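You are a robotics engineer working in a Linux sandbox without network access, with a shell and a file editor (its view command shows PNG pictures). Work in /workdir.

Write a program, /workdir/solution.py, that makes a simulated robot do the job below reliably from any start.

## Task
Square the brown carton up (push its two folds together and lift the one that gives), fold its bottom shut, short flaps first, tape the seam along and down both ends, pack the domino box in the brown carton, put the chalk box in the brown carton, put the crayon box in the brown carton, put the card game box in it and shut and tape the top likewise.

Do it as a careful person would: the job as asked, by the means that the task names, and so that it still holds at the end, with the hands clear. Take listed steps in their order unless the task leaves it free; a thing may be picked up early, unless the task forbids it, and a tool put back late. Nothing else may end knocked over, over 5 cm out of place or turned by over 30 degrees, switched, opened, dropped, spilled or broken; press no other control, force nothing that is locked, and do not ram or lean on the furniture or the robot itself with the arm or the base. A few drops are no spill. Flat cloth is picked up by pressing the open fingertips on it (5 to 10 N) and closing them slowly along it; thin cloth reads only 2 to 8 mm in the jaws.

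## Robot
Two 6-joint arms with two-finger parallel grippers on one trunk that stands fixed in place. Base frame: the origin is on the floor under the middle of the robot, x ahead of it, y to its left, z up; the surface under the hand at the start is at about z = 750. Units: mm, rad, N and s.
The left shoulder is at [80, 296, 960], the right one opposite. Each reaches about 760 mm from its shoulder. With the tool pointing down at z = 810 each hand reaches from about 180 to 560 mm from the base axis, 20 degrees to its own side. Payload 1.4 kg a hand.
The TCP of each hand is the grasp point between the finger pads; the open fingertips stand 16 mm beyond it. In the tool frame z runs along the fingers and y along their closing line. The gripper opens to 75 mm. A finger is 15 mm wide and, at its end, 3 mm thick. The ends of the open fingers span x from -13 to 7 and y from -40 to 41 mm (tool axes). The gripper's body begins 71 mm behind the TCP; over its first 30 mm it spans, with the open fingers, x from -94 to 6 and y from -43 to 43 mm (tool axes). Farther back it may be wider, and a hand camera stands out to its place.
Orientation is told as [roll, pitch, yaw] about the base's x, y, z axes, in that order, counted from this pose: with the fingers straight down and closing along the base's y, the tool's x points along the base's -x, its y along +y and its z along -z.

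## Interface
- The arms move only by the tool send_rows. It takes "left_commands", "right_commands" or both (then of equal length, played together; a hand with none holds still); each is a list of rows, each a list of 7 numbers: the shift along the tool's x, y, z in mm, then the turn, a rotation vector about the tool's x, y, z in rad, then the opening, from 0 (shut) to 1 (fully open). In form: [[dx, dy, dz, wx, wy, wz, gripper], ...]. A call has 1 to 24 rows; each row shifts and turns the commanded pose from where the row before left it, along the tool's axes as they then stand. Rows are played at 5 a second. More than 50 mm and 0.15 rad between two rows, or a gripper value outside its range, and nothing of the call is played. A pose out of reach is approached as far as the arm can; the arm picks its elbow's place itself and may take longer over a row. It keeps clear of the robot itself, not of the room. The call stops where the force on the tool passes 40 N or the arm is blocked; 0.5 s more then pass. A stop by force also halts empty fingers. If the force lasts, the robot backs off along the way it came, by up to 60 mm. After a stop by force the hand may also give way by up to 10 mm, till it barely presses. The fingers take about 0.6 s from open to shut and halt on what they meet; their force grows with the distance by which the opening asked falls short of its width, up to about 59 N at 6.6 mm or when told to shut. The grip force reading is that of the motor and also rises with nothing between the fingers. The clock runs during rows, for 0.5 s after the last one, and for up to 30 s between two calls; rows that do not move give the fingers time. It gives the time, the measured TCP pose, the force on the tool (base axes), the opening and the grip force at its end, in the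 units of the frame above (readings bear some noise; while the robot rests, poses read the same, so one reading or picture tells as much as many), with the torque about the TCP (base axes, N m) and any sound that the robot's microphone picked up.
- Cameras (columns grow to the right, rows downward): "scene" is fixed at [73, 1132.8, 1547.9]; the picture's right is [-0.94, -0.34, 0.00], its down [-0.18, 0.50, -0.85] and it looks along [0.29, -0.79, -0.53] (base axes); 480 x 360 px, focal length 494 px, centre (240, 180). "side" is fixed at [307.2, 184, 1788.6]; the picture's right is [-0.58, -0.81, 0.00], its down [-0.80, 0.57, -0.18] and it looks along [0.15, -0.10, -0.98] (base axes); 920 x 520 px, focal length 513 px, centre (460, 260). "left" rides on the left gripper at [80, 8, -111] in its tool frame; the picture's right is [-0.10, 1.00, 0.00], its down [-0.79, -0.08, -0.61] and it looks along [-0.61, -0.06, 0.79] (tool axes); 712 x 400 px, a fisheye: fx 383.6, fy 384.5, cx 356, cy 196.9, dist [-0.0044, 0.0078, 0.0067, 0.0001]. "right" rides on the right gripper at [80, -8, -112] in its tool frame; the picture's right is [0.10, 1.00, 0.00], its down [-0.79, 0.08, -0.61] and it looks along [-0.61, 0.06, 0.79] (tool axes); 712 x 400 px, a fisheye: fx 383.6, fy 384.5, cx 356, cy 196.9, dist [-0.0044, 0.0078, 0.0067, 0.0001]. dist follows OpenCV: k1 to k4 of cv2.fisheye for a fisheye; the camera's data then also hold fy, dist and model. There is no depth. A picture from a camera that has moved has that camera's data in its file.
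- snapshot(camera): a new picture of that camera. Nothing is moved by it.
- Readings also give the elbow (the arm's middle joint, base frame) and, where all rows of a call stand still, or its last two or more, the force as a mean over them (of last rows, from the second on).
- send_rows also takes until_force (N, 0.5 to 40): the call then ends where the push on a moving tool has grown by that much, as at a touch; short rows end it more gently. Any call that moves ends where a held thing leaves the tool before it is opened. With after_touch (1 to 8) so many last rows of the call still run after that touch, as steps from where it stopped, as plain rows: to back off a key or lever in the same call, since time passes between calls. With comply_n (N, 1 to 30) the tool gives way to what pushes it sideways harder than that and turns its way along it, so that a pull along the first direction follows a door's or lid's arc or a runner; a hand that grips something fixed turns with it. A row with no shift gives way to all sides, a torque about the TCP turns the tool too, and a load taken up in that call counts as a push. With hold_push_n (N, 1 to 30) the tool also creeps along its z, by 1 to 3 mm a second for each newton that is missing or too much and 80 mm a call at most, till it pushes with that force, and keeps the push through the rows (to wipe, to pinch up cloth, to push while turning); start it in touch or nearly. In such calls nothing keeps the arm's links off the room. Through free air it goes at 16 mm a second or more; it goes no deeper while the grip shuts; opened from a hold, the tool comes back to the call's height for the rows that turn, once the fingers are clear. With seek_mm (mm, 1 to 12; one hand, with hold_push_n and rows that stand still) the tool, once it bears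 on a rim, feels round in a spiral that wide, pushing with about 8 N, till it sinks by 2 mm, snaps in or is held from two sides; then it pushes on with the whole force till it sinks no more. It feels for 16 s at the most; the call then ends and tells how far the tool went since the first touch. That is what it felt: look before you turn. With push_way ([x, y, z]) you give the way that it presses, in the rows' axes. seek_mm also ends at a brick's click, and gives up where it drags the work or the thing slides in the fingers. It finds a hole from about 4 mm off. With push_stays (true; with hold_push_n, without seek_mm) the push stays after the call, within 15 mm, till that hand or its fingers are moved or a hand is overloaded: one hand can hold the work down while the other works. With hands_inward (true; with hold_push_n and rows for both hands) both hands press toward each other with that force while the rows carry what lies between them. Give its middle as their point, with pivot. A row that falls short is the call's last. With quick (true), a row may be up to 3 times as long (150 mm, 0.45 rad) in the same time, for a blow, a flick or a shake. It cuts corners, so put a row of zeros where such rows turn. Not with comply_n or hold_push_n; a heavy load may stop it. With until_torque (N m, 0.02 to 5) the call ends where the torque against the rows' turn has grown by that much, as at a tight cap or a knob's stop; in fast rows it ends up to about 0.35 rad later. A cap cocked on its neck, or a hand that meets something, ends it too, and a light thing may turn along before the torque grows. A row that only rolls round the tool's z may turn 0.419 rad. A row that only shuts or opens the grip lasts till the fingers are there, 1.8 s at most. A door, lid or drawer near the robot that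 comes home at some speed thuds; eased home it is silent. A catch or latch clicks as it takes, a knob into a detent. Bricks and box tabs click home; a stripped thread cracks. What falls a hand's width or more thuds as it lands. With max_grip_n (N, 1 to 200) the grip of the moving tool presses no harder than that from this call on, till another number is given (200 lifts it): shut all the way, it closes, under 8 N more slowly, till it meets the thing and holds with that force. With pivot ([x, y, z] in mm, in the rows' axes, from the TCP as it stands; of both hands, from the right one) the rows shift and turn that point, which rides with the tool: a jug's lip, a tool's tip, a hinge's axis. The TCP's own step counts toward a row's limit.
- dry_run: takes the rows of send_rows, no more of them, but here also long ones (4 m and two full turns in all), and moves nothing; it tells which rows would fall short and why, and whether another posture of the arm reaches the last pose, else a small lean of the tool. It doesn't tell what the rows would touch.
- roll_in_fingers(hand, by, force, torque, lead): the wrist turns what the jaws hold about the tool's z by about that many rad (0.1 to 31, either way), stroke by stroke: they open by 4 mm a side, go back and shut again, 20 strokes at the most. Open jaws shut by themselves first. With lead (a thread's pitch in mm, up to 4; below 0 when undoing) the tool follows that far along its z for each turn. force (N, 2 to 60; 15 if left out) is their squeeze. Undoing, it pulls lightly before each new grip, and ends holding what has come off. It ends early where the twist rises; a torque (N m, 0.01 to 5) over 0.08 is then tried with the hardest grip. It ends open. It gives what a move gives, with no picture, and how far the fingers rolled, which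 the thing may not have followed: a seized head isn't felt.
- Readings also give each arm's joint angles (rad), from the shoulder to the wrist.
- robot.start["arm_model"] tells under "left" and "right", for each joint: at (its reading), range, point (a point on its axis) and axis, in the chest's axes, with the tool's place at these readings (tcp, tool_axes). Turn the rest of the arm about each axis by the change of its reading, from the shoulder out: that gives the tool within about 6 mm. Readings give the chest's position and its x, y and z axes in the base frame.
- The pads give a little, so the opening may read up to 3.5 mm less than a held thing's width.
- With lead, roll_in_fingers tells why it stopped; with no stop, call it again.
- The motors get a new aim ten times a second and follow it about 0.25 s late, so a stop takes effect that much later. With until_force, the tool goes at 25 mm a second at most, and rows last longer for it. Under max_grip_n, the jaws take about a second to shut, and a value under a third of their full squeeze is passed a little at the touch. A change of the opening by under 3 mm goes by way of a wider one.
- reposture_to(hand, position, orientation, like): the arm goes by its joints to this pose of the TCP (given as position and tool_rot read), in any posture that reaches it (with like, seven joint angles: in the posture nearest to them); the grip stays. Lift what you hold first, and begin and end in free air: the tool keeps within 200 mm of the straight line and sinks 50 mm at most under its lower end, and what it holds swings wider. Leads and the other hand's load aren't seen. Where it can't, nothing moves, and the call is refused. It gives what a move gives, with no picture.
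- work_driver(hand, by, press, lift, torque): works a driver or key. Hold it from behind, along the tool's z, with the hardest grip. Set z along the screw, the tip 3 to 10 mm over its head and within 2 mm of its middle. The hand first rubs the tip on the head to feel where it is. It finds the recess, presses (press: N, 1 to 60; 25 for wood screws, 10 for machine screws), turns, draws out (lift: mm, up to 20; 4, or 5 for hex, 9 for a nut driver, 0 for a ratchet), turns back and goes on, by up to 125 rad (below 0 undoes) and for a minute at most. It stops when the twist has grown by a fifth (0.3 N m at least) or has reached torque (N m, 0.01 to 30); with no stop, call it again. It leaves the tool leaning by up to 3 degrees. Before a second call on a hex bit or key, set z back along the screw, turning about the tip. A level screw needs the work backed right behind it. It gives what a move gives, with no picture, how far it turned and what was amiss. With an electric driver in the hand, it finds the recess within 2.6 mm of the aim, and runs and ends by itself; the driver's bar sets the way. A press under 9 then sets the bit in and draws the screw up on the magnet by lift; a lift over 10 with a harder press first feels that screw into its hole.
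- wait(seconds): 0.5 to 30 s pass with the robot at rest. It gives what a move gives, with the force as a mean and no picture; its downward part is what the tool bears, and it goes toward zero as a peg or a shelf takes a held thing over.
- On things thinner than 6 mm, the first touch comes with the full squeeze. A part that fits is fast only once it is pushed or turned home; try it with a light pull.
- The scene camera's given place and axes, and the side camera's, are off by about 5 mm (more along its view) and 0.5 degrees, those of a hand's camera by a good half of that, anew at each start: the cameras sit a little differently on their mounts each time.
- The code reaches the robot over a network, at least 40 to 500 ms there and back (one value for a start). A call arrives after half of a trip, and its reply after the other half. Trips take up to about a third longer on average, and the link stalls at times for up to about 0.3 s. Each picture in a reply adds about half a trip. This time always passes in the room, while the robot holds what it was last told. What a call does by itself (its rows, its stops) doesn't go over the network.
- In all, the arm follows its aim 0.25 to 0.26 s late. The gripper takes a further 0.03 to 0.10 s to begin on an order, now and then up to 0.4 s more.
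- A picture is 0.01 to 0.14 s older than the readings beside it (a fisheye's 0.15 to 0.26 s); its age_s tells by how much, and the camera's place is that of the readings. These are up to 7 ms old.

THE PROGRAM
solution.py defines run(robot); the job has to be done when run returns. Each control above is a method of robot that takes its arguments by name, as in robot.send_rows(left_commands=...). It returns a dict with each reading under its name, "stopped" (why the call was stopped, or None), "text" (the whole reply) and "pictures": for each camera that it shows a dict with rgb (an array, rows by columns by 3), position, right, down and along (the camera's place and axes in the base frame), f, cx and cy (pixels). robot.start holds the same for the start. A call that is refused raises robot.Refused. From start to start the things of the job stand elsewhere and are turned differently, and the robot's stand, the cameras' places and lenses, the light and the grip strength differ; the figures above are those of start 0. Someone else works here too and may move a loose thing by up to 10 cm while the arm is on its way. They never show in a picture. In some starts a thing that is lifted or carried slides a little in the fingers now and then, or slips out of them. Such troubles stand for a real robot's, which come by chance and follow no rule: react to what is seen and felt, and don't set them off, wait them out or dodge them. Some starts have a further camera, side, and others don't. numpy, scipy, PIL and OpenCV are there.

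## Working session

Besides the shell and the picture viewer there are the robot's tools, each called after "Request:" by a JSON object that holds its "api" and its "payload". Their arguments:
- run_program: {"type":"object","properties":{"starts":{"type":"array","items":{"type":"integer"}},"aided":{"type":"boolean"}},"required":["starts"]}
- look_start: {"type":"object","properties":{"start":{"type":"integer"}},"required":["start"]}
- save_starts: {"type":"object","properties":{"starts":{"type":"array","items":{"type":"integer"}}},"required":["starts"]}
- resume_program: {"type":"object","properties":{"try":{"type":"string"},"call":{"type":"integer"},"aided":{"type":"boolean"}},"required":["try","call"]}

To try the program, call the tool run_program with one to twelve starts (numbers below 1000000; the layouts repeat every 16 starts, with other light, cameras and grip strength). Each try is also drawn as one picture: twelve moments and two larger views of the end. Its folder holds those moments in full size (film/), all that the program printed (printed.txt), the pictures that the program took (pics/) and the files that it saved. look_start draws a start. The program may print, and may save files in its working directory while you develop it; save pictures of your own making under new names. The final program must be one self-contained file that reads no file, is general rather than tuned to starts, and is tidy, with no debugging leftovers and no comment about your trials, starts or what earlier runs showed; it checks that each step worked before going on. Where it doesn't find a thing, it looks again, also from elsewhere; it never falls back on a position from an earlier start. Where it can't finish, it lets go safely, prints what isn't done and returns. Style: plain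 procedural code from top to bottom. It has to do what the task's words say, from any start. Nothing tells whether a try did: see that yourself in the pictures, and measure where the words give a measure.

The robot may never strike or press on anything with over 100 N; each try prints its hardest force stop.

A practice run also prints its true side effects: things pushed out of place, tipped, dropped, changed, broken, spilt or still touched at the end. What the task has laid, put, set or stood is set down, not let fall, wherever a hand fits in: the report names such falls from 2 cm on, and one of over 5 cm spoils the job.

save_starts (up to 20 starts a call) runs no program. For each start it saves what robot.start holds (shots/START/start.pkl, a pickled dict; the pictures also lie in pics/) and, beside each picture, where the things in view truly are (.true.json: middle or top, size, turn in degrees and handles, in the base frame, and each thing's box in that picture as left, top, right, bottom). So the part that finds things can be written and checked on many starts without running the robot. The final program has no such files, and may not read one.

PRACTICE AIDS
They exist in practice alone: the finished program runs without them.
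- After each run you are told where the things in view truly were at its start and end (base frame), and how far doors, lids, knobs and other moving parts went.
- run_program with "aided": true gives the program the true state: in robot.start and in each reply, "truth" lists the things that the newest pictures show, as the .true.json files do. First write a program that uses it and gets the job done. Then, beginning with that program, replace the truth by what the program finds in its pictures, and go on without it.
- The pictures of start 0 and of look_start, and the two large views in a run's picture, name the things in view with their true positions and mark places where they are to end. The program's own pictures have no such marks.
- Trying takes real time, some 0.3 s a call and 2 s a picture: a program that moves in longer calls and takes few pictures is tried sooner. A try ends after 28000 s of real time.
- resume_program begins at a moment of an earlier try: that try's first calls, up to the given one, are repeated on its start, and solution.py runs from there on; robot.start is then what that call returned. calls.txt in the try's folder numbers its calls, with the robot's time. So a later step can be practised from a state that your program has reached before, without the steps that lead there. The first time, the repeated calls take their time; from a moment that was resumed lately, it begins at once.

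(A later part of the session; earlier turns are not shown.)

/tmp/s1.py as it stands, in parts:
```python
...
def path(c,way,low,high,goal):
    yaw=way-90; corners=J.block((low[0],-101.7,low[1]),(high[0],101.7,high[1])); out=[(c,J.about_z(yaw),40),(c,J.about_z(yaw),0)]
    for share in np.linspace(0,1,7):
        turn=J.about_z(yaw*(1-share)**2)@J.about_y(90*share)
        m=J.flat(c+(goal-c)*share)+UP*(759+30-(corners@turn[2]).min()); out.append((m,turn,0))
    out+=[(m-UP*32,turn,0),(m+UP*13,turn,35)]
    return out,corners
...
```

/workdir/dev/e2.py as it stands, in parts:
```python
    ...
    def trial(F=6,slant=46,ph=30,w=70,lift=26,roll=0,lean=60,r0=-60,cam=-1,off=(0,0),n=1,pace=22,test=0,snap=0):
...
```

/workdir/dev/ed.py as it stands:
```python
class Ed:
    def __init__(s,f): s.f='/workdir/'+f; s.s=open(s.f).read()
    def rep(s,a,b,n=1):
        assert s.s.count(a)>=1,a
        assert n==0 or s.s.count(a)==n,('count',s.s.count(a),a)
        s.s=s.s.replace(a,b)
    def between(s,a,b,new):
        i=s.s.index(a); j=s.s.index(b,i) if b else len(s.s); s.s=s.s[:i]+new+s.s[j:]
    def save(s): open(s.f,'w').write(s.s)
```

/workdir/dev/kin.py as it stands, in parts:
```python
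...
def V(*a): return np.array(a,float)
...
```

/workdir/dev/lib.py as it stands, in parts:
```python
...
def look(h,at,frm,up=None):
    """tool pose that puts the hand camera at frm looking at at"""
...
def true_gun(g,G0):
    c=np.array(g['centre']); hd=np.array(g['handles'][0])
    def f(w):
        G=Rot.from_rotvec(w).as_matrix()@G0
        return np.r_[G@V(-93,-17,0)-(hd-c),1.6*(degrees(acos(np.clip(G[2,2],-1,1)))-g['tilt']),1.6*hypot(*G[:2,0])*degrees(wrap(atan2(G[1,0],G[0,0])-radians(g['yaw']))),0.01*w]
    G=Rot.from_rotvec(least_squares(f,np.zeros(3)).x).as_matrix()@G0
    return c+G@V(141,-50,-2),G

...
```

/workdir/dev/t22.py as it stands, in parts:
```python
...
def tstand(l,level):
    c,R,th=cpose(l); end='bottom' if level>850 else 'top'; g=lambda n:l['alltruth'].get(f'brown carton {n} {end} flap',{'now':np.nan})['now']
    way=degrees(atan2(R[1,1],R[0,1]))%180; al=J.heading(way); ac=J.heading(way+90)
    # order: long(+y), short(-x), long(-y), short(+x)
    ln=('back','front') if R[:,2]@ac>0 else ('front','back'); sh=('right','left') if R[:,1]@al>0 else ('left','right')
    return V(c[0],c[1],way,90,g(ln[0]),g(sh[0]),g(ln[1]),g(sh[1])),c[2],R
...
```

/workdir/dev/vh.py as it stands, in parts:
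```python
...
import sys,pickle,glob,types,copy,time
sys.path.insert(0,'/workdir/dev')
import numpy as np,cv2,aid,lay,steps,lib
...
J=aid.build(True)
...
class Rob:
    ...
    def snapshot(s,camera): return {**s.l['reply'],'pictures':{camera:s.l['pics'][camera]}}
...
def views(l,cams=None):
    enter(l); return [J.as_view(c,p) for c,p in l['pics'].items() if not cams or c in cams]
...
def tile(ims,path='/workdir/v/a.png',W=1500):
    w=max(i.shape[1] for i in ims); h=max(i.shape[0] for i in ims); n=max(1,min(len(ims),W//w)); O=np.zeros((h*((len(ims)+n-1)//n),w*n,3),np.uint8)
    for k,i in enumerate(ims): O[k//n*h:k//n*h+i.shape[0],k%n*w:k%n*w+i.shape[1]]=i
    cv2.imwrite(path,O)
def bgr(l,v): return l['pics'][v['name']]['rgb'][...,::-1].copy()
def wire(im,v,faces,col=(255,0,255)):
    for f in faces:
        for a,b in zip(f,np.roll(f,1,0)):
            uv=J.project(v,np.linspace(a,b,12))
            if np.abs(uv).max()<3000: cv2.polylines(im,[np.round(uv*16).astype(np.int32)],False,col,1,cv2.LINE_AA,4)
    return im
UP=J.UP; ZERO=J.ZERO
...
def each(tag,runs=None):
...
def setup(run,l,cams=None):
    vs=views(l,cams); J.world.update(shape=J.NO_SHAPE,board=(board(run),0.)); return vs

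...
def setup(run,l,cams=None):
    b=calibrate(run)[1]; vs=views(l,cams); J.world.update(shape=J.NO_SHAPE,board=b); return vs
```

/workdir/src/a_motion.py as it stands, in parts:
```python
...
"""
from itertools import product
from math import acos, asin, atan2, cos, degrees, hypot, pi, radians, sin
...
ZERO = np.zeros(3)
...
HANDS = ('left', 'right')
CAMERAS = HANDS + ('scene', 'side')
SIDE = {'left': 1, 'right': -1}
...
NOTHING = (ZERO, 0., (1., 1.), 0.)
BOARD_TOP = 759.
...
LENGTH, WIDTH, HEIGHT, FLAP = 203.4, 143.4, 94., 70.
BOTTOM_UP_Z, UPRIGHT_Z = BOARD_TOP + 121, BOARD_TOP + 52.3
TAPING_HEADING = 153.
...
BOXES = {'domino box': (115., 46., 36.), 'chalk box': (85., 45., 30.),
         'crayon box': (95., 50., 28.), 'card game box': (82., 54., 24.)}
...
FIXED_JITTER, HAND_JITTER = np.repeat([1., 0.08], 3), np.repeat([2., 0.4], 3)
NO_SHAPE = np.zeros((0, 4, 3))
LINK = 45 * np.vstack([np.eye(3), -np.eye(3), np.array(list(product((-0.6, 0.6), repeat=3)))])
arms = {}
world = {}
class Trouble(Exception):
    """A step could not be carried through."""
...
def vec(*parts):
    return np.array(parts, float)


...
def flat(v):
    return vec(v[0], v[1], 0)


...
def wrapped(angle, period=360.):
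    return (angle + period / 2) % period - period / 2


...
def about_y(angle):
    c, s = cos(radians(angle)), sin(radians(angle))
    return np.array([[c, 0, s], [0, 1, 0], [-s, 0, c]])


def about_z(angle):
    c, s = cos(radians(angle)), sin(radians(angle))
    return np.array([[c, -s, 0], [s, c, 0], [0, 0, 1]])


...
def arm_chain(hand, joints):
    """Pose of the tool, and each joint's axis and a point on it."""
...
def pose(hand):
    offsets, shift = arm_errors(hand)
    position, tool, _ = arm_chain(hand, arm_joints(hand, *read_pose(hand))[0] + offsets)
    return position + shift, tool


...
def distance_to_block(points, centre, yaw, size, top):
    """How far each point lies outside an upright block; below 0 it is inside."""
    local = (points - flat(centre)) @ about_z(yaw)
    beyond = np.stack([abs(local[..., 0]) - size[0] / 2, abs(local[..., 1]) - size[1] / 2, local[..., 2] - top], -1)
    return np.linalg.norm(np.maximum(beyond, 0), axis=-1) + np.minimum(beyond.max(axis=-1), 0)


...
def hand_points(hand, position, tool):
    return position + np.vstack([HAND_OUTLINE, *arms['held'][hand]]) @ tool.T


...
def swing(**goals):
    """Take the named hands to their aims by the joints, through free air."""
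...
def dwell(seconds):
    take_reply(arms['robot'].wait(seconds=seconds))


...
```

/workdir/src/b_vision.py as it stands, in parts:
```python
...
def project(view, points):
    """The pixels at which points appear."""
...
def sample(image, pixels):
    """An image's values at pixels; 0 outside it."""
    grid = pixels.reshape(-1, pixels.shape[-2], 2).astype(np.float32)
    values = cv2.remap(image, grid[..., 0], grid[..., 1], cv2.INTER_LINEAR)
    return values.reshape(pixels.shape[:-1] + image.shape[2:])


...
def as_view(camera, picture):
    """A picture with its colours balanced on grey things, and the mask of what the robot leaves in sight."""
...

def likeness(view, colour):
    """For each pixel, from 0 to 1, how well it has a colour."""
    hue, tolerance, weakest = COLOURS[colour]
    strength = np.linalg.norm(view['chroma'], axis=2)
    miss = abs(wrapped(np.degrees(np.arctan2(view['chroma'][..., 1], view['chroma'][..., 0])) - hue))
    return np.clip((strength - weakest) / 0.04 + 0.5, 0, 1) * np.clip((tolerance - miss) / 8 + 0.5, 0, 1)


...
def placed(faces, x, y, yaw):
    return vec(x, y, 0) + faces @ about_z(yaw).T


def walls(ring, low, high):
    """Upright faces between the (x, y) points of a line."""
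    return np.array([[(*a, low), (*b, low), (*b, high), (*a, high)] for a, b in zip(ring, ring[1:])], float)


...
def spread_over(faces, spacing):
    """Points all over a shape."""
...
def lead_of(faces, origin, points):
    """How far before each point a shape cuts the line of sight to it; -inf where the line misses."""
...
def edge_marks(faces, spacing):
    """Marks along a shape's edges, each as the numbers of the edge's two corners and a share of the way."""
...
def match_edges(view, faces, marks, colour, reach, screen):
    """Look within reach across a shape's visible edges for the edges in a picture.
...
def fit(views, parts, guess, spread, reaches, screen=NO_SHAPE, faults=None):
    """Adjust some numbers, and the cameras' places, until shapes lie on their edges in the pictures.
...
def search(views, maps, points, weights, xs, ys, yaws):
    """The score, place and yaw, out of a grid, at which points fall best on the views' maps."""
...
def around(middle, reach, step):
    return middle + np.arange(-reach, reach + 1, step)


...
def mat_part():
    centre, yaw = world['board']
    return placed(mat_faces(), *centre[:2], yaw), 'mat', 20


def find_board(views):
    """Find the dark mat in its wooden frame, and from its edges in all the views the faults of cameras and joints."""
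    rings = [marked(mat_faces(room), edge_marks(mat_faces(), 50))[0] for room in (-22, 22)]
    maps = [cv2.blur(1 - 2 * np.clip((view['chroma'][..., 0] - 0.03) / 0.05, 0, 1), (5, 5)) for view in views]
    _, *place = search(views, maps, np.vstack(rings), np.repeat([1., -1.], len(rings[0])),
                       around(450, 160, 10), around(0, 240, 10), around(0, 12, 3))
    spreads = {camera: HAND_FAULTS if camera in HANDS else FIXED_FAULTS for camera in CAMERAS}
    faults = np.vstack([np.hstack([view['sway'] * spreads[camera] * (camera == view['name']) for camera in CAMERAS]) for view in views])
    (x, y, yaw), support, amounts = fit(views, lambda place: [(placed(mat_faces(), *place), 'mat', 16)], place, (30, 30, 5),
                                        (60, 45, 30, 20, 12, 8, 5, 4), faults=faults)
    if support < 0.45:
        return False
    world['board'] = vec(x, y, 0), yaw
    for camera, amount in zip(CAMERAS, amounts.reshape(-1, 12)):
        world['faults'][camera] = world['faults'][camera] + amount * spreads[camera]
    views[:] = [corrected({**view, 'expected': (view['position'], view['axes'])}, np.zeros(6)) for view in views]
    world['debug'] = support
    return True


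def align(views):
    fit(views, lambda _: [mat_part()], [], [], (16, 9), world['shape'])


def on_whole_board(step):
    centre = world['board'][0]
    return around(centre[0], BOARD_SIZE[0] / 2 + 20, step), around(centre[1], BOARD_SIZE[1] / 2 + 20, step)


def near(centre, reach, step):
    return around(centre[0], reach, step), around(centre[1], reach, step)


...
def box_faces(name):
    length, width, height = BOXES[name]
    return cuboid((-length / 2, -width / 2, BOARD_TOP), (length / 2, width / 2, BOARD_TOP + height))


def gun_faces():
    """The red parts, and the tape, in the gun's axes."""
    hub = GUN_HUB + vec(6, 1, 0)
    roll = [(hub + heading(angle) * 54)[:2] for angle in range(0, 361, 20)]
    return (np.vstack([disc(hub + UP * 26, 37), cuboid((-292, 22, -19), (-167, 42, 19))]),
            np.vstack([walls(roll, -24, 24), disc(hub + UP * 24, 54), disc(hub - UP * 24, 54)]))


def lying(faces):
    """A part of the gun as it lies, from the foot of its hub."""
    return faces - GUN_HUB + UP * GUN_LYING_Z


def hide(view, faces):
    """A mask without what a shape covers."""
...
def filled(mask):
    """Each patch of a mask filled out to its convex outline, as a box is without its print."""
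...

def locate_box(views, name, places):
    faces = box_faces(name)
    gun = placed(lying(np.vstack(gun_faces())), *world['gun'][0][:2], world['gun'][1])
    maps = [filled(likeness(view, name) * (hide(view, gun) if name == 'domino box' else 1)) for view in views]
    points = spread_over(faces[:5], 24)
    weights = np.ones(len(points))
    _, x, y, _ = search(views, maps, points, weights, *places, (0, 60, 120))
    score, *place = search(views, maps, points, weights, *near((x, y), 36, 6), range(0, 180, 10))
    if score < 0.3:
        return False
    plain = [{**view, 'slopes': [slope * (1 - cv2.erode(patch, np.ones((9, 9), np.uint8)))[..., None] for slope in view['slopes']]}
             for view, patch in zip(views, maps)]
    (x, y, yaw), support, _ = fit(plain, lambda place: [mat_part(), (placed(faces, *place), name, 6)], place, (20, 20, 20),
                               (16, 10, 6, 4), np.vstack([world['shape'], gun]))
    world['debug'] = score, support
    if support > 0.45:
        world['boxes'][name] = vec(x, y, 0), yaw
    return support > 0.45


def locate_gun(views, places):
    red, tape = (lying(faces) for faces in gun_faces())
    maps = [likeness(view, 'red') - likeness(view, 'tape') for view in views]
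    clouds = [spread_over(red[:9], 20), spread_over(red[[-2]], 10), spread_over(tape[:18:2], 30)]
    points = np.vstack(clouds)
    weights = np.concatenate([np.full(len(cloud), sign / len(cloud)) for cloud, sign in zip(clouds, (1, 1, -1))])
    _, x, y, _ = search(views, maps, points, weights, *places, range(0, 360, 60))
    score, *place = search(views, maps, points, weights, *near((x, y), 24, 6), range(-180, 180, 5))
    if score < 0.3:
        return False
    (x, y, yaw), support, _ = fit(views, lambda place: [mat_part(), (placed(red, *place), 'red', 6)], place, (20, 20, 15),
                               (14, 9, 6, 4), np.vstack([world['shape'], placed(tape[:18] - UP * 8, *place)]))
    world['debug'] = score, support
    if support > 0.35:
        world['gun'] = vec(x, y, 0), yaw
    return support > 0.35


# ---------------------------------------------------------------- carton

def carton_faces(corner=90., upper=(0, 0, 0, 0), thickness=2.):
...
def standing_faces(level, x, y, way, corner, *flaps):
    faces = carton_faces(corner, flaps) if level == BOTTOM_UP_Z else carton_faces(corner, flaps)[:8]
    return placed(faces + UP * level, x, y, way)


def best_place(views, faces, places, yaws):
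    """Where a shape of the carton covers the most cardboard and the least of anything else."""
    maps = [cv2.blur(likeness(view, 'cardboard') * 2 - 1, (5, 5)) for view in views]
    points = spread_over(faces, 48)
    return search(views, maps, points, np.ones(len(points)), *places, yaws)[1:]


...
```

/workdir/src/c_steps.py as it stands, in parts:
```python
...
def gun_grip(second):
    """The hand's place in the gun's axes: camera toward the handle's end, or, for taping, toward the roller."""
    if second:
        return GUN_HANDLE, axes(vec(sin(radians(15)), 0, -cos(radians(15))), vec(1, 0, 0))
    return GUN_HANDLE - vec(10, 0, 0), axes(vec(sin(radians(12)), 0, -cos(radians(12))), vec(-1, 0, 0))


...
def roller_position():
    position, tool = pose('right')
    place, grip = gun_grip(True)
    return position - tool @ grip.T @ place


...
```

View /workdir/v/a.png

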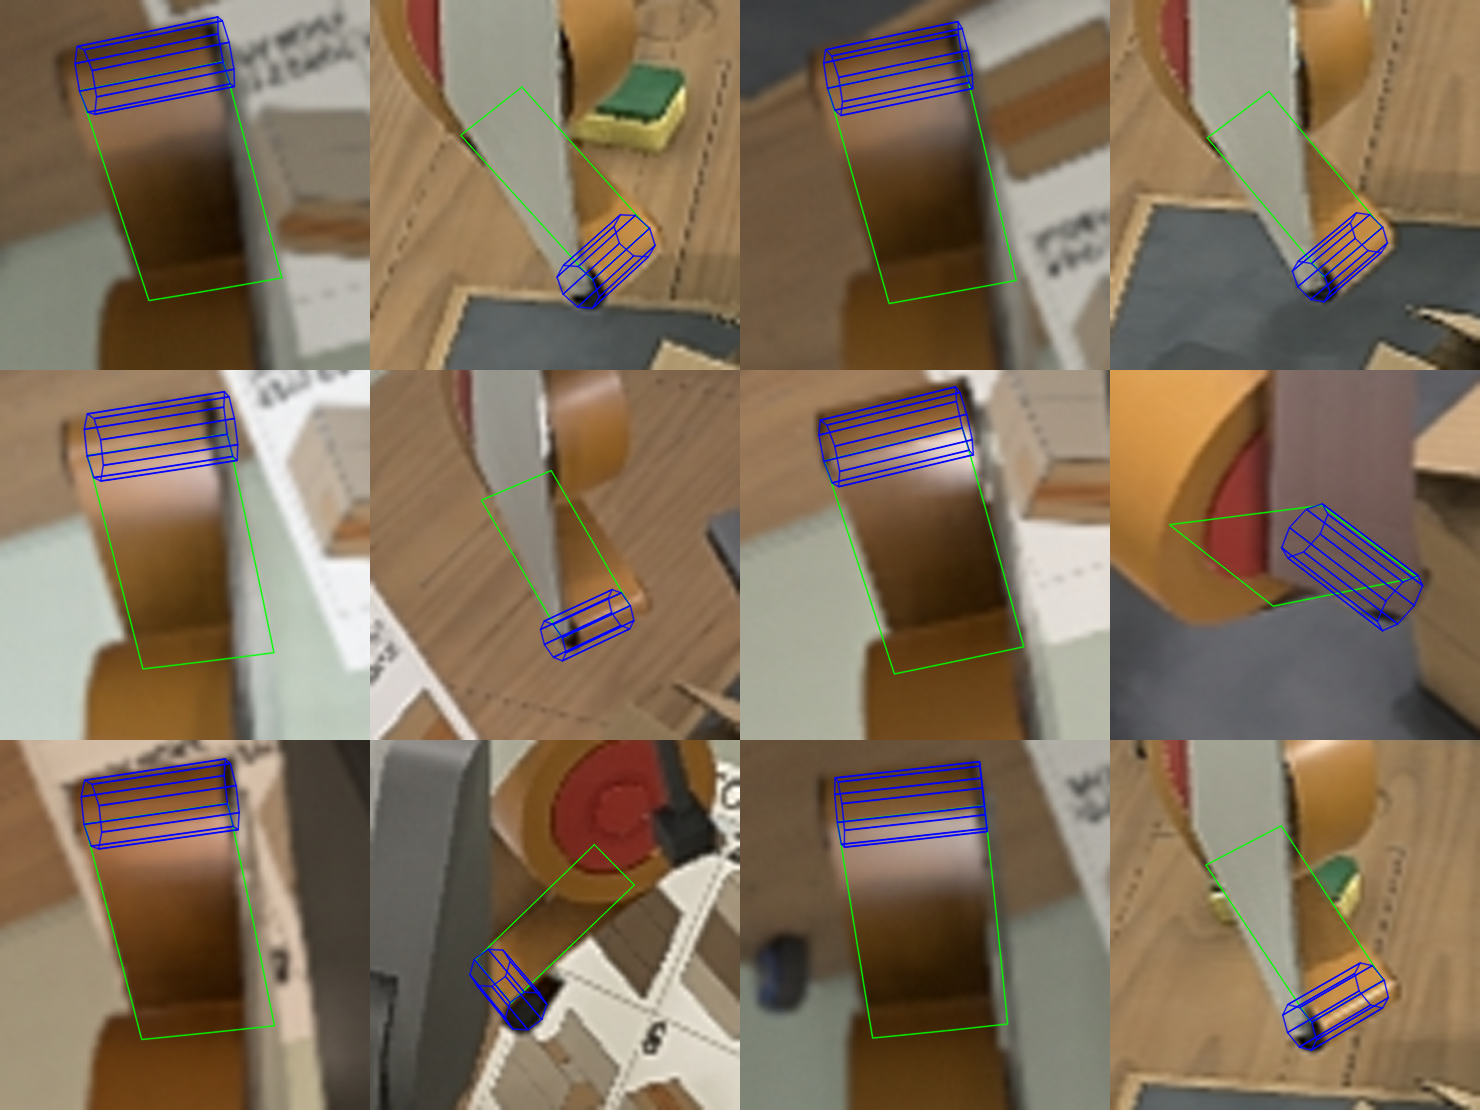

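```bash
cd /workdir; cat > /tmp/e.py <<'P'
import sys; sys.path.insert(0,'/workdir/dev')
from ed import Ed
e=Ed('src/a_motion.py')
e.rep("NO_SHAPE =",'''# Joint angles of the left arm from which its camera overlooks the board; the right arm takes the mirror image.
LOOKOUTS = np.array([(-0.3, 0., 1.6, 1.45, 0., 0.), (-0.15, -0.15, 1.95, 1.5, 0., 0.), (-0.2, 0.2, 1.6, 1.45, 0.35, -0.9),
                     (-0.35, 0.1, 1.6, 1.5, -0.3, 0.8), (-0.35, 0.5, 1.5, 1.3, 0., 0.), (0.1, 0., 1.5, 1.5, 0., 0.)])
NO_SHAPE =''')
e.save()
e=Ed('src/b_vision.py')
e.rep('''def likeness(view, colour):''','''def look(cameras=CAMERAS):
    """New views from those of the cameras that there are."""
    dwell(0.5)
    return [as_view(camera, arms['robot'].snapshot(camera=camera)['pictures'][camera])
            for camera in cameras if camera in arms['cameras']]


def lookouts(cameras=CAMERAS):
    """Take the hands to one raised place after another, and give the views from each."""
    for joints in LOOKOUTS:
        aims = {hand: (*arm_chain(hand, joints * SIDE[hand] ** vec(1, 0, 0, 0, 1, 1))[:2], 1., ZERO) for hand in HANDS}
        aims = {hand: aim for hand, aim in aims.items()
                if not len(arms['held'][hand]) and distance_to_block(hand_points(hand, *aim[:2]), *world['bulk']).min() > 30}
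        if aims:
            swing(**aims)
            yield look(cameras)


def look_round(found, complaint):
    """Look from here, and then from elsewhere, until something is found in the views."""
    if not found(look()) and not any(map(found, lookouts())):
        raise Trouble(complaint)


def likeness(view, colour):''')
e.rep("    world['debug'] = support\n    return True","    world['debug'] = support\n    return True")
e.rep('''def align(views):
    fit(views, lambda _: [mat_part()], [], [], (16, 9), world['shape'])


''','')
e.between("def locate_box(","# ---------------------------------------------------------------- carton",'''def locate_box(views, name, places):
    faces = box_faces(name)
    gun = placed(lying(np.vstack(gun_faces())), *world['gun'][0][:2], world['gun'][1])
    maps = [filled(likeness(view, name) * (hide(view, gun) if name == 'domino box' else 1)) for view in views]
    points = spread_over(faces[:5], 24)
    weights = np.ones(len(points))
    _, x, y, _ = search(views, maps, points, weights, *places, (0, 60, 120))
    score, *place = search(views, maps, points, weights, *near((x, y), 36, 6), range(0, 180, 10))
    if score < 0.3:
        return False
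    plain = [{**view, 'slopes': [slope * (1 - cv2.erode(patch, np.ones((9, 9), np.uint8)))[..., None] for slope in view['slopes']]}
             for view, patch in zip(views, maps)]
    (x, y, yaw), support, _ = fit(plain, lambda place: [mat_part(), (placed(faces, *place), name, 6)], place, (20, 20, 20),
                                  (16, 10, 6, 4), np.vstack([world['shape'], gun]))
    world['debug'] = score, support
    if support > 0.45:
        world['boxes'][name] = vec(x, y, 0), yaw
    return support > 0.45


def find_box(name):
    look_round(lambda views: locate_box(views, name, on_whole_board(14)), f'the {name} is not to be seen')


def see_box(name, hand):
    return locate_box(look((hand, 'scene', 'side')), name, near(world['boxes'][name][0], 110, 12))


def locate_gun(views, places):
    red, tape = (lying(faces) for faces in gun_faces())
    maps = [likeness(view, 'red') - likeness(view, 'tape') for view in views]
    clouds = [spread_over(red[:9], 20), spread_over(red[[-2]], 10), spread_over(tape[:18:2], 30)]
    points = np.vstack(clouds)
    weights = np.concatenate([np.full(len(cloud), sign / len(cloud)) for cloud, sign in zip(clouds, (1, 1, -1))])
    _, x, y, _ = search(views, maps, points, weights, *places, range(0, 360, 60))
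    score, *place = search(views, maps, points, weights, *near((x, y), 24, 6), range(-180, 180, 5))
    if score < 0.3:
        return False
    (x, y, yaw), support, _ = fit(list(views), lambda place: [mat_part(), (placed(red, *place), 'red', 6)], place, (20, 20, 15),
                                  (14, 9, 6, 4), np.vstack([world['shape'], placed(tape[:18] - UP * 8, *place)]))
    world['debug'] = score, support
    if support > 0.35:
        world['gun'] = vec(x, y, 0), yaw
    return support > 0.35


def find_gun():
    look_round(lambda views: locate_gun(views, on_whole_board(14)), 'the tape gun is not to be seen')


def see_gun():
    return locate_gun(look(('right', 'scene', 'side')), near(world['gun'][0], 110, 12))


def roller_error(views):
    """How far the held gun's roller is from where it should be, as the gun has slid and sagged in the fingers."""
    position, tool = pose('right')
    place, grip = gun_grip(True)
    red, roll = gun_faces()
    tape = np.vstack([roll, walls([(-55, 66), (-8, -8), (0, -12), (9, -8), (12, 0)], -24, 24)])

    def held(points, shift_x, shift_y, shift_z, sag):
        return position + ((points - place) @ about_y(sag).T + vec(shift_x, shift_y, shift_z)) @ grip @ tool.T

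    numbers, support, _ = fit(list(views), lambda numbers: [mat_part(), (held(red, *numbers), 'red', 8), (held(tape, *numbers), 'tape', 6)],
                              np.zeros(4), (5, 2, 2, 2.5), (14, 10, 6, 4), world['shape'])
    world['debug'] = numbers, support
    return held(ZERO, *numbers) - roller_position() if support > 0.25 else ZERO


''')
e.save()
P
python /tmp/e.py; cd dev; cat > t27.py <<'P'
from vh import *
ims=[]
for run,i,l in each('roller',['049_start16','049_start25','049_start14','049_start23','048_start14','048_start16']):
    vs=setup(run,l); p,R=J.pose('right'); place,grip=J.gun_grip(True); G=R@grip.T
    t,TG=lib.true_gun(l['truth']['red tape gun'],G)[:2]
    e=J.roller_error(vs); print(run,(t-J.roller_position())@G,e@G,J.world['debug'])
    strip=J.walls([(-55, 66), (-8, -8), (0, -12), (9, -8), (12, 0)],-24,24); t=J.roller_position()+e; TG=G@J.about_y(J.world['debug'][0][3])
    J.fit(vs,lambda _:[J.mat_part()],[],[],(16,9))
    for v in vs:
        c=J.project(v,(t+G@V(-50,30,0))[None])[0]; r=70 if v['name'] in J.HANDS else 50; k=300/2/r
        im=cv2.resize(cv2.getRectSubPix(bgr(l,v),(2*r,2*r),(float(c[0]),float(c[1]))),(300,300),interpolation=cv2.INTER_CUBIC)
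        z={**v,'focal':v['focal']*k,'centre':(v['centre']-c)*k+149.5}
        wire(im,z,t+strip@TG.T,(0,255,0)); wire(im,z,t+J.gun_faces()[1][:18]@TG.T,(255,0,0)); ims.append(im)
tile(ims,W=1200)
P
python t27.py
```

```text
049_start16 [ 3.4  0.1 -3.1] [ 1.4 -0.4  0.1] (array([ 1.4, -0.4, -0.2, -0.1]), np.float64(0.5357142857142857))
049_start16 [ 3.3 -2.1  2. ] [ 3.1 -1.3  5.9] (array([ 3.2, -1.3,  1.1, -1.4]), np.float64(0.38372093023255816))
049_start25 [ 2.3 -3.8  2.1] [-0.2 -0.5 10.1] (array([ 0.1, -0.5,  0.9, -2.7]), np.float64(0.3435897435897436))
049_start14 [-3.  -1.2  7.7] [-6.  -0.6 12.3] (array([-5.5, -0.6,  1. , -3.3]), np.float64(0.32936507936507936))
049_start23 [ 5.8  0.1 -9.1] [ 4.7  0.3 -6.9] (array([ 4.7,  0.3, -0.4,  1.9]), np.float64(0.49390243902439024))
048_start14 [-5.4 -2.9  2.8] [-8.8 -0.4  4.7] (array([-8.7, -0.4,  0.8, -1.1]), np.float64(0.700507614213198))
048_start16 [ 4.2 -0.3  3.5] [ 3.3 -1.   6.3] (array([ 3.4, -1. ,  1.3, -1.4]), np.float64(0.5864197530864198))
```

View /workdir/v/a.png

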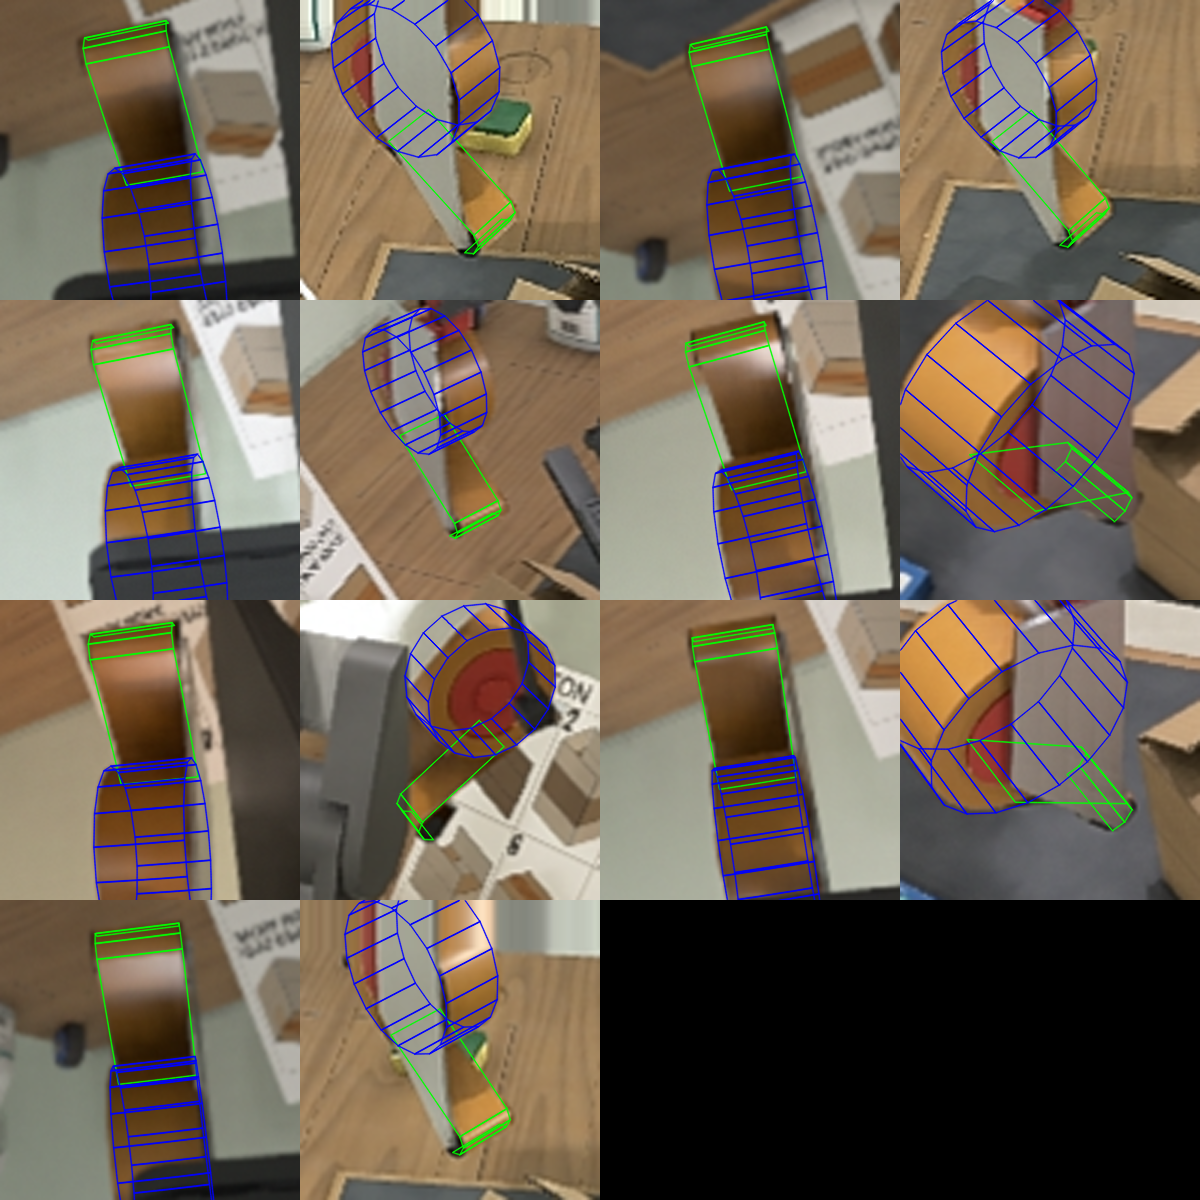

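```bash
cd /workdir; cat > /tmp/e.py <<'P'
import sys; sys.path.insert(0,'/workdir/dev')
from ed import Ed
e=Ed('src/a_motion.py')
e.rep("BOTTOM_UP_Z, UPRIGHT_Z = BOARD_TOP + 121, BOARD_TOP + 52.3","# The carton's postures; those in which it stands are told by the height of its middle.\nLYING, ON_SIDE, BOTTOM_UP_Z, UPRIGHT_Z = 'lying', 'on its side', BOARD_TOP + 121, BOARD_TOP + 52.3")
e.rep("from itertools import product","from functools import partial\nfrom itertools import product")
e.save()
e=Ed('src/b_vision.py')
e.between("def best_place(","",'''def carton_family(posture):
    """For a posture: the shape, the headings to try, guesses at its further numbers, and how far all may be off."""
    if posture == LYING:
        return tube_faces, around(0, 50, 10), [(2,), (25,), (45,), (65,), (86,)], (20, 20, 6, 8)
    if posture == ON_SIDE:
        return side_faces, around(90, 50, 10), [()], (20, 20, 8)
    return partial(standing_faces, posture), range(0, 180, 10), [(89, *world['flaps'])], (20, 20, 8, 1.5, 6, 6, 6, 6)


def best_place(views, faces, places, yaws):
    """Where a shape of the carton covers the most cardboard and the least of anything else."""
    maps = [cv2.blur(likeness(view, 'cardboard') * 2 - 1, (5, 5)) for view in views]
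    points = spread_over(faces, 60)
    return search(views, maps, points, np.ones(len(points)), *places, yaws)[1:]


def fit_carton(views, posture, guess, reaches=(28, 20, 12, 7, 4)):
    """The support and the numbers of the carton's shape in a posture, and the views as adjusted to it."""
    shape, _, _, spread = carton_family(posture)
    views = list(views)
    numbers, support, _ = fit(views, lambda numbers: [mat_part(), (shape(*numbers), 'cardboard', 12)], guess, spread, reaches)
    return support, list(numbers), posture, views


def refit_flaps(views, level, numbers):
    """Where an upper flap is not seen as expected, try it at all other angles."""
    def support(flap, angle):
        faces = standing_faces(level, *numbers[:4 + flap], angle, *numbers[5 + flap:])
        marks = edge_marks(faces, 12)
        marks = marks[marks[:, 0] // 4 == 4 + flap]
        clearness = np.concatenate([match_edges(view, faces, marks, 'cardboard', 3, faces)[3] for view in views])
        return (clearness > 0.4).sum() / (len(clearness) + 10)

    for flap in (0, 2, 1, 3):
        expected = support(flap, numbers[4 + flap])
        if expected < 0.6:
            best, angle = max((support(flap, angle), angle) for angle in range(-12, 130, 4))
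            if best > max(0.55, expected + 0.15):
                numbers[4 + flap] = angle
    return fit_carton(views, level, numbers, (12, 7, 4))


def note_carton(posture, numbers):
    """Keep the carton's place, its shape, and the block round it that the hands have to pass."""
    x, y, yaw = numbers[:3]
    world['posture'], world['shape'] = posture, carton_family(posture)[0](*numbers)
    if posture == LYING:
        world['tube'] = vec(x, y, 0), yaw, numbers[3]
    else:
        world['carton'] = vec(x, y, 0), yaw % 180
        world['flaps'] = numbers[4:] or world['flaps']
    local = world['shape'].reshape(-1, 3) @ about_z(yaw)
    low, high = local.min(axis=0), local.max(axis=0)
    world['bulk'] = (about_z(yaw) @ flat(low + high) / 2, yaw, (high - low)[:2], high[2]) if high[2] > BOARD_TOP + 40 else NOTHING


def locate_carton(views, postures):
    """Find the carton in whichever of the postures fits best, near its expected place if it has one."""
    trials = []
    for posture in postures:
        shape, yaws, rests, _ = carton_family(posture)
        expected = world['tube' if posture == LYING else 'carton']
        for rest in rests:
            places = near(expected[0], 130, 13) if expected else on_whole_board(16)
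            guesses = [best_place(views, shape(0, 0, 0, *rest), places, yaws)] + ([(*expected[0][:2], expected[1])] if expected else [])
            trials += [fit_carton(views, posture, [*guess, *rest]) for guess in guesses]
            if not expected:
                break
    support, numbers, posture, views[:] = max(trials, key=lambda trial: trial[0])
    if posture in (BOTTOM_UP_Z, UPRIGHT_Z):
        support, numbers, _, views[:] = refit_flaps(views, posture, numbers)
    world['debug'] = support, [round(trial[0], 2) for trial in trials]
    if support > 0.48:
        note_carton(posture, numbers)
    return support > 0.48


def see_carton(*postures):
    look_round(lambda views: locate_carton(views, postures), 'the carton is not to be seen as it should stand')


def tube_stays():
    centre, yaw, angle = world['tube']
    support, numbers, _, _ = fit_carton(look(), LYING, [*centre[:2], yaw, angle])
    world['debug'] = support, numbers
    return support > 0.4 and np.linalg.norm(numbers[:2] - centre[:2]) < 10 and abs(numbers[2] - yaw) < 4


def colour_share(views, colour, points):
    """The share of some points on or in the carton at which at least one view shows a colour."""
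    shown = [sample(likeness(view, colour) * view['clear'], project(view, points))
             * (lead_of(world['shape'], view['position'], points) < 3) for view in views]
    return (np.max(shown, axis=0) > 0.4).mean()


def survey():
    """Find the board, and with it the faults of cameras and joints, and then the things on it."""
    views = [as_view(camera, picture) for camera, picture in arms['robot'].start['pictures'].items()]
    for count, more in enumerate(lookouts(HANDS)):
        views += more + (look(('scene', 'side')) if count == 1 else [])
        if count >= 3 and find_board(views):
            break
    else:
        raise Trouble('the board is not to be seen')
    views = views[len(arms['cameras']):]
    if not locate_carton(views, [LYING]):
        see_carton(LYING)
    if not locate_gun(views, on_whole_board(14)):
        find_gun()
    for name in BOXES:
        if not locate_box(views, name, on_whole_board(14)):
            find_box(name)
''')
e.save()
P
python /tmp/e.py; cd dev; cat > t28.py <<'P'
from t22 import *
rng=np.random.default_rng(0)
for run in ['049_start16','049_start25','049_start23','049_start14','048_start15','040_start5']:
    for r,i,l in each('carton',[run]):
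        level=float(l['tag'].split()[1]); t,z,R=tstand(l,level)
        if abs(z-level)>10 or abs(R[2,0])<0.95: continue
        level=J.BOTTOM_UP_Z if level>850 else J.UPRIGHT_Z
        fl=np.nan_to_num(t[4:],nan=90); state=0 if fl[1]<20 else 1 if fl[0]<20 else 2 if fl[0]<70 else 3
        out=[]
        for exp in (state,min(3,state+1))[:2 if state<3 else 1]:
            vs=setup(run,l); t0=time.time()
            J.world.update(flaps=[(0,0,0,0),(0,87,0,87),(53,88,53,88),(90,90,90,90)][exp],carton=(V(*t[:2]+rng.normal(0,25,2),0),t[2]+rng.normal(0,10)),tube=None)
            ok=J.locate_carton(vs,[level]); s,tr=J.world['debug']
            out.append(f"{s:.2f} {np.array(tr)*100} {J.world['carton'][0][:2]-t[:2]} {J.wrapped(J.world['carton'][1]-t[2],180):.0f} {V(*J.world['flaps']).round()}")
        print(run[9:],i,t[4:].round(),*out,f'{time.time()-t0:.1f}s',sep=' | ',flush=True)
P
python t28.py 2>&1 | sed 's/\. / /g; s/\.\]/]/g; s/  */ /g' | cut -c1-190
```

```text
16 | 9 | [ 0 -0 0 0] | 0.77 [76 73] [-0.9 1.8] -0 [ 2 0 -1 3] | 0.74 [64 63] [-1.1 0.1] 1 [ 2 1 -1 1] | 0.7s
16 | 10 | [ 0 89 0 90] | 0.73 [73 59] [-1.7 0.6] -0 [ 3 87 -2 88] | 0.69 [61 31] [-1.5 0.6] 0 [ 3 87 51 88] | 0.8s
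16 | 11 | [ 0 89 -0 90] | 0.77 [77 18] [0.1 2.7] -2 [-3 87 4 88] | 0.75 [62 57] [-1.3 2 ] -0 [-2 87 2 88] | 0.6s
16 | 12 | [53 89 53 90] | 0.81 [80 75] [-1.8 1.3] 0 [52 86 54 86] | 0.83 [68 48] [-1.8 1.3] 0 [52 85 53 86] | 0.9s
16 | 16 | [90 90 90 90] | 0.64 [64 62] [-1.7 0.4] 0 [74 83 88 88] | 0.8s
16 | 17 | [90 90 90 90] | 0.70 [66 40] [-0.6 0.4] -0 [44 90 90 82] | 0.9s
16 | 19 | [0 0 1 0] | 0.78 [78 76] [-1.5 1.6] -1 [ 2 -1 -1 0] | 0.76 [65 64] [-1.4 1.8] -0 [ 2 -1 -1 0] | 0.6s
16 | 21 | [-1 0 -0 -1] | 0.76 [76 58] [-1.2 0.7] -0 [ 0 -1 -1 -0] | 0.76 [65 28] [-1.2 0.8] -0 [ 0 -1 -2 -0] | 0.6s
16 | 23 | [-1 -1 -0 -1] | 0.76 [74 59] [-0.5 1.4] 0 [ 0 -3 -1 1] | 0.75 [60 23] [-0.4 1.7] 0 [ 0 -3 -1 1] | 0.6s
16 | 25 | [-1 -1 -0 -1] | 0.75 [77 24] [-0.7 1.2] 0 [ 0 -1 -1 -0] | 0.76 [62 30] [-0.6 1.4] 0 [ 0 -2 -1 -0] | 0.6s
16 | 28 | [-1 88 -0 85] | 0.76 [77 32] [-1 0.8] 0 [ 1 86 -1 84] | 0.77 [58 23] [-1 0.8] 0 [ 1 86 -1 84] | 0.6s
16 | 29 | [-1 88 -1 85] | 0.77 [74 40] [1.7 2.8] -0 [-3 88 -0 86] | 0.77 [50 53] [1.5 2.9] -0 [-4 88 -0 85] | 0.6s
16 | 30 | [53 88 53 88] | 0.87 [87 25] [-1.9 1.1] 1 [53 86 53 85] | 0.85 [65 46] [-1.8 1 ] 1 [53 86 53 85] | 0.5s
16 | 33 | [90 90 90 90] | 0.59 [56 30] [-1.8 -0.4] 1 [73 86 91 88] | 0.7s
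25 | 6 | [ 0 -0 0 0] | 0.39 [40 21] [-33 -16.5] 9 [0 0 0 0] | 0.32 [28 31] [ 1.2 50.1] 2 [ 0 87 0 87] | 0.9s
25 | 7 | [ 0 86 0 91] | 0.70 [68 70] [ 0.7 -7.1] -0 [ 3 84 -4 89] | 0.31 [30 30] [-31.9 15.8] 6 [53 88 53 88] | 0.9s
25 | 8 | [ 0 86 -0 91] | 0.73 [72 73] [ 1.7 -6.9] -1 [ 1 84 -0 88] | 0.67 [51 22] [ 1.1 -8.4] -0 [ 5 83 -1 87] | 0.8s
25 | 9 | [53 88 53 91] | 0.79 [80 79] [ 1.3 -5.3] -1 [52 85 52 84] | 0.79 [69 65] [ 1.3 -5.3] -1 [52 85 52 85] | 0.6s
25 | 13 | [90 90 90 90] | 0.29 [30 23] [-35 12.6] 10 [90 90 90 90] | 0.8s
25 | 14 | [90 90 90 90] | 0.63 [58 59] [ 2.3 -6.3] 0 [91 87 71 83] | 0.9s
25 | 16 | [ 1 -0 1 0] | 0.79 [78 28] [ 1.2 -6.1] 0 [2 1 0 1] | 0.79 [61 22] [ 1.2 -6.1] 0 [2 1 0 1] | 0.6s
25 | 18 | [-1 -0 1 -1] | 0.78 [79 79] [ 1.2 -5.5] -0 [-0 0 0 -0] | 0.78 [65 43] [ 1.2 -5.4] -0 [-0 0 0 0] | 0.5s
23 | 8 | [ 0 -0 0 0] | 0.81 [31 67] [ 0.2 -1.3] 1 [ 2 1 -1 -1] | 0.81 [31 62] [ 0.1 -1 ] 1 [ 2 1 -2 -1] | 0.6s
23 | 9 | [ 0 81 0 79] | 0.74 [34 66] [-0.7 -0.9] -0 [ 4 80 -4 78] | 0.31 [32 31] [-35.6 6.5] -6 [53 88 53 88] | 0.8s
23 | 10 | [ 0 81 1 79] | 0.78 [75 52] [0.9 0.2] 1 [-0 81 1 80] | 0.38 [34 38] [ 9 33.1] -0 [53 88 53 88] | 0.8s
23 | 11 | [53 87 53 87] | 0.78 [78 35] [1.2 0.6] 0 [50 85 52 86] | 0.45 [31 37] [-59.1 30.7] 3 [90 90 90 90] | 0.8s
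14 | 5 | [ 0 -0 0 0] | 0.75 [75 75] [-4.4 2 ] 1 [ 3 1 1 -0] | 0.74 [63 44] [-5 4.4] -1 [ 4 -1 -1 1] | 0.6s
14 | 6 | [ 0 88 0 81] | 0.71 [70 70] [-5 1.8] 0 [ 4 86 0 80] | 0.70 [61 61] [-4.8 1.8] 0 [ 4 86 102 80] | 0.8s
14 | 7 | [ 0 88 1 81] | 0.70 [69 68] [-3.8 1.4] 1 [ 2 87 -0 79] | 0.68 [55 55] [-3.7 0.6] -1 [ 2 87 -0 80] | 0.6s
14 | 8 | [53 88 53 87] | 0.76 [76 42] [-3.3 1.2] -0 [52 85 52 85] | 0.76 [60 31] [-3.4 1.2] -0 [52 86 52 85] | 0.8s
15 | 6 | [ 0 -0 0 0] | 0.71 [71 71] [-1.4 -4.1] -0 [ 3 3 -0 -2] | 0.74 [63 20] [-1.5 -3.9] 1 [ 3 3 -0 0] | 0.7s
15 | 7 | [ 0 89 0 85] | 0.74 [74 74] [-1.5 -3.8] -0 [ 5 86 -2 82] | 0.72 [66 67] [-1.5 -3.8] -1 [ 5 86 49 82] | 0.9s
15 | 8 | [ 0 89 1 85] | 0.73 [73 33] [-0.9 -1.3] -0 [-0 88 1 83] | 0.73 [59 28] [-1.1 -1.4] -0 [-0 88 1 84] | 0.7s
15 | 9 | [53 89 53 88] | 0.79 [79 75] [-0.8 -1.1] -0 [51 87 52 85] | 0.80 [58 32] [-0.8 -1.1] -0 [51 87 52 85] | 0.6s
5 | 6 | [ 0 -0 0 1] | 0.68 [57 25] [0.7 2.7] -0 [ 1 -2 -0 0] | 0.64 [49 59] [ 5 -2.6] -1 [ 1 -0 1 88] | 0.6s
5 | 7 | [-1 30 -2 49] | 0.78 [67 40] [1.6 1.5] -1 [ 0 28 -2 47] | 0.79 [27 59] [1.5 1.5] -1 [ 1 28 -2 47] | 0.8s
5 | 8 | [-1 77 -1 61] | 0.40 [29 34] [-15.3 -40.1] 7 [ 0 87 0 87] | 0.78 [27 60] [0.7 1 ] -1 [ 1 75 -3 60] | 0.8s
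5 | 9 | [-1 82 -2 80] | 0.79 [79 51] [0.9 1.8] -1 [-0 80 -2 78] | 0.78 [63 34] [1.3 1.4] -1 [-1 80 -1 78] | 0.6s
```

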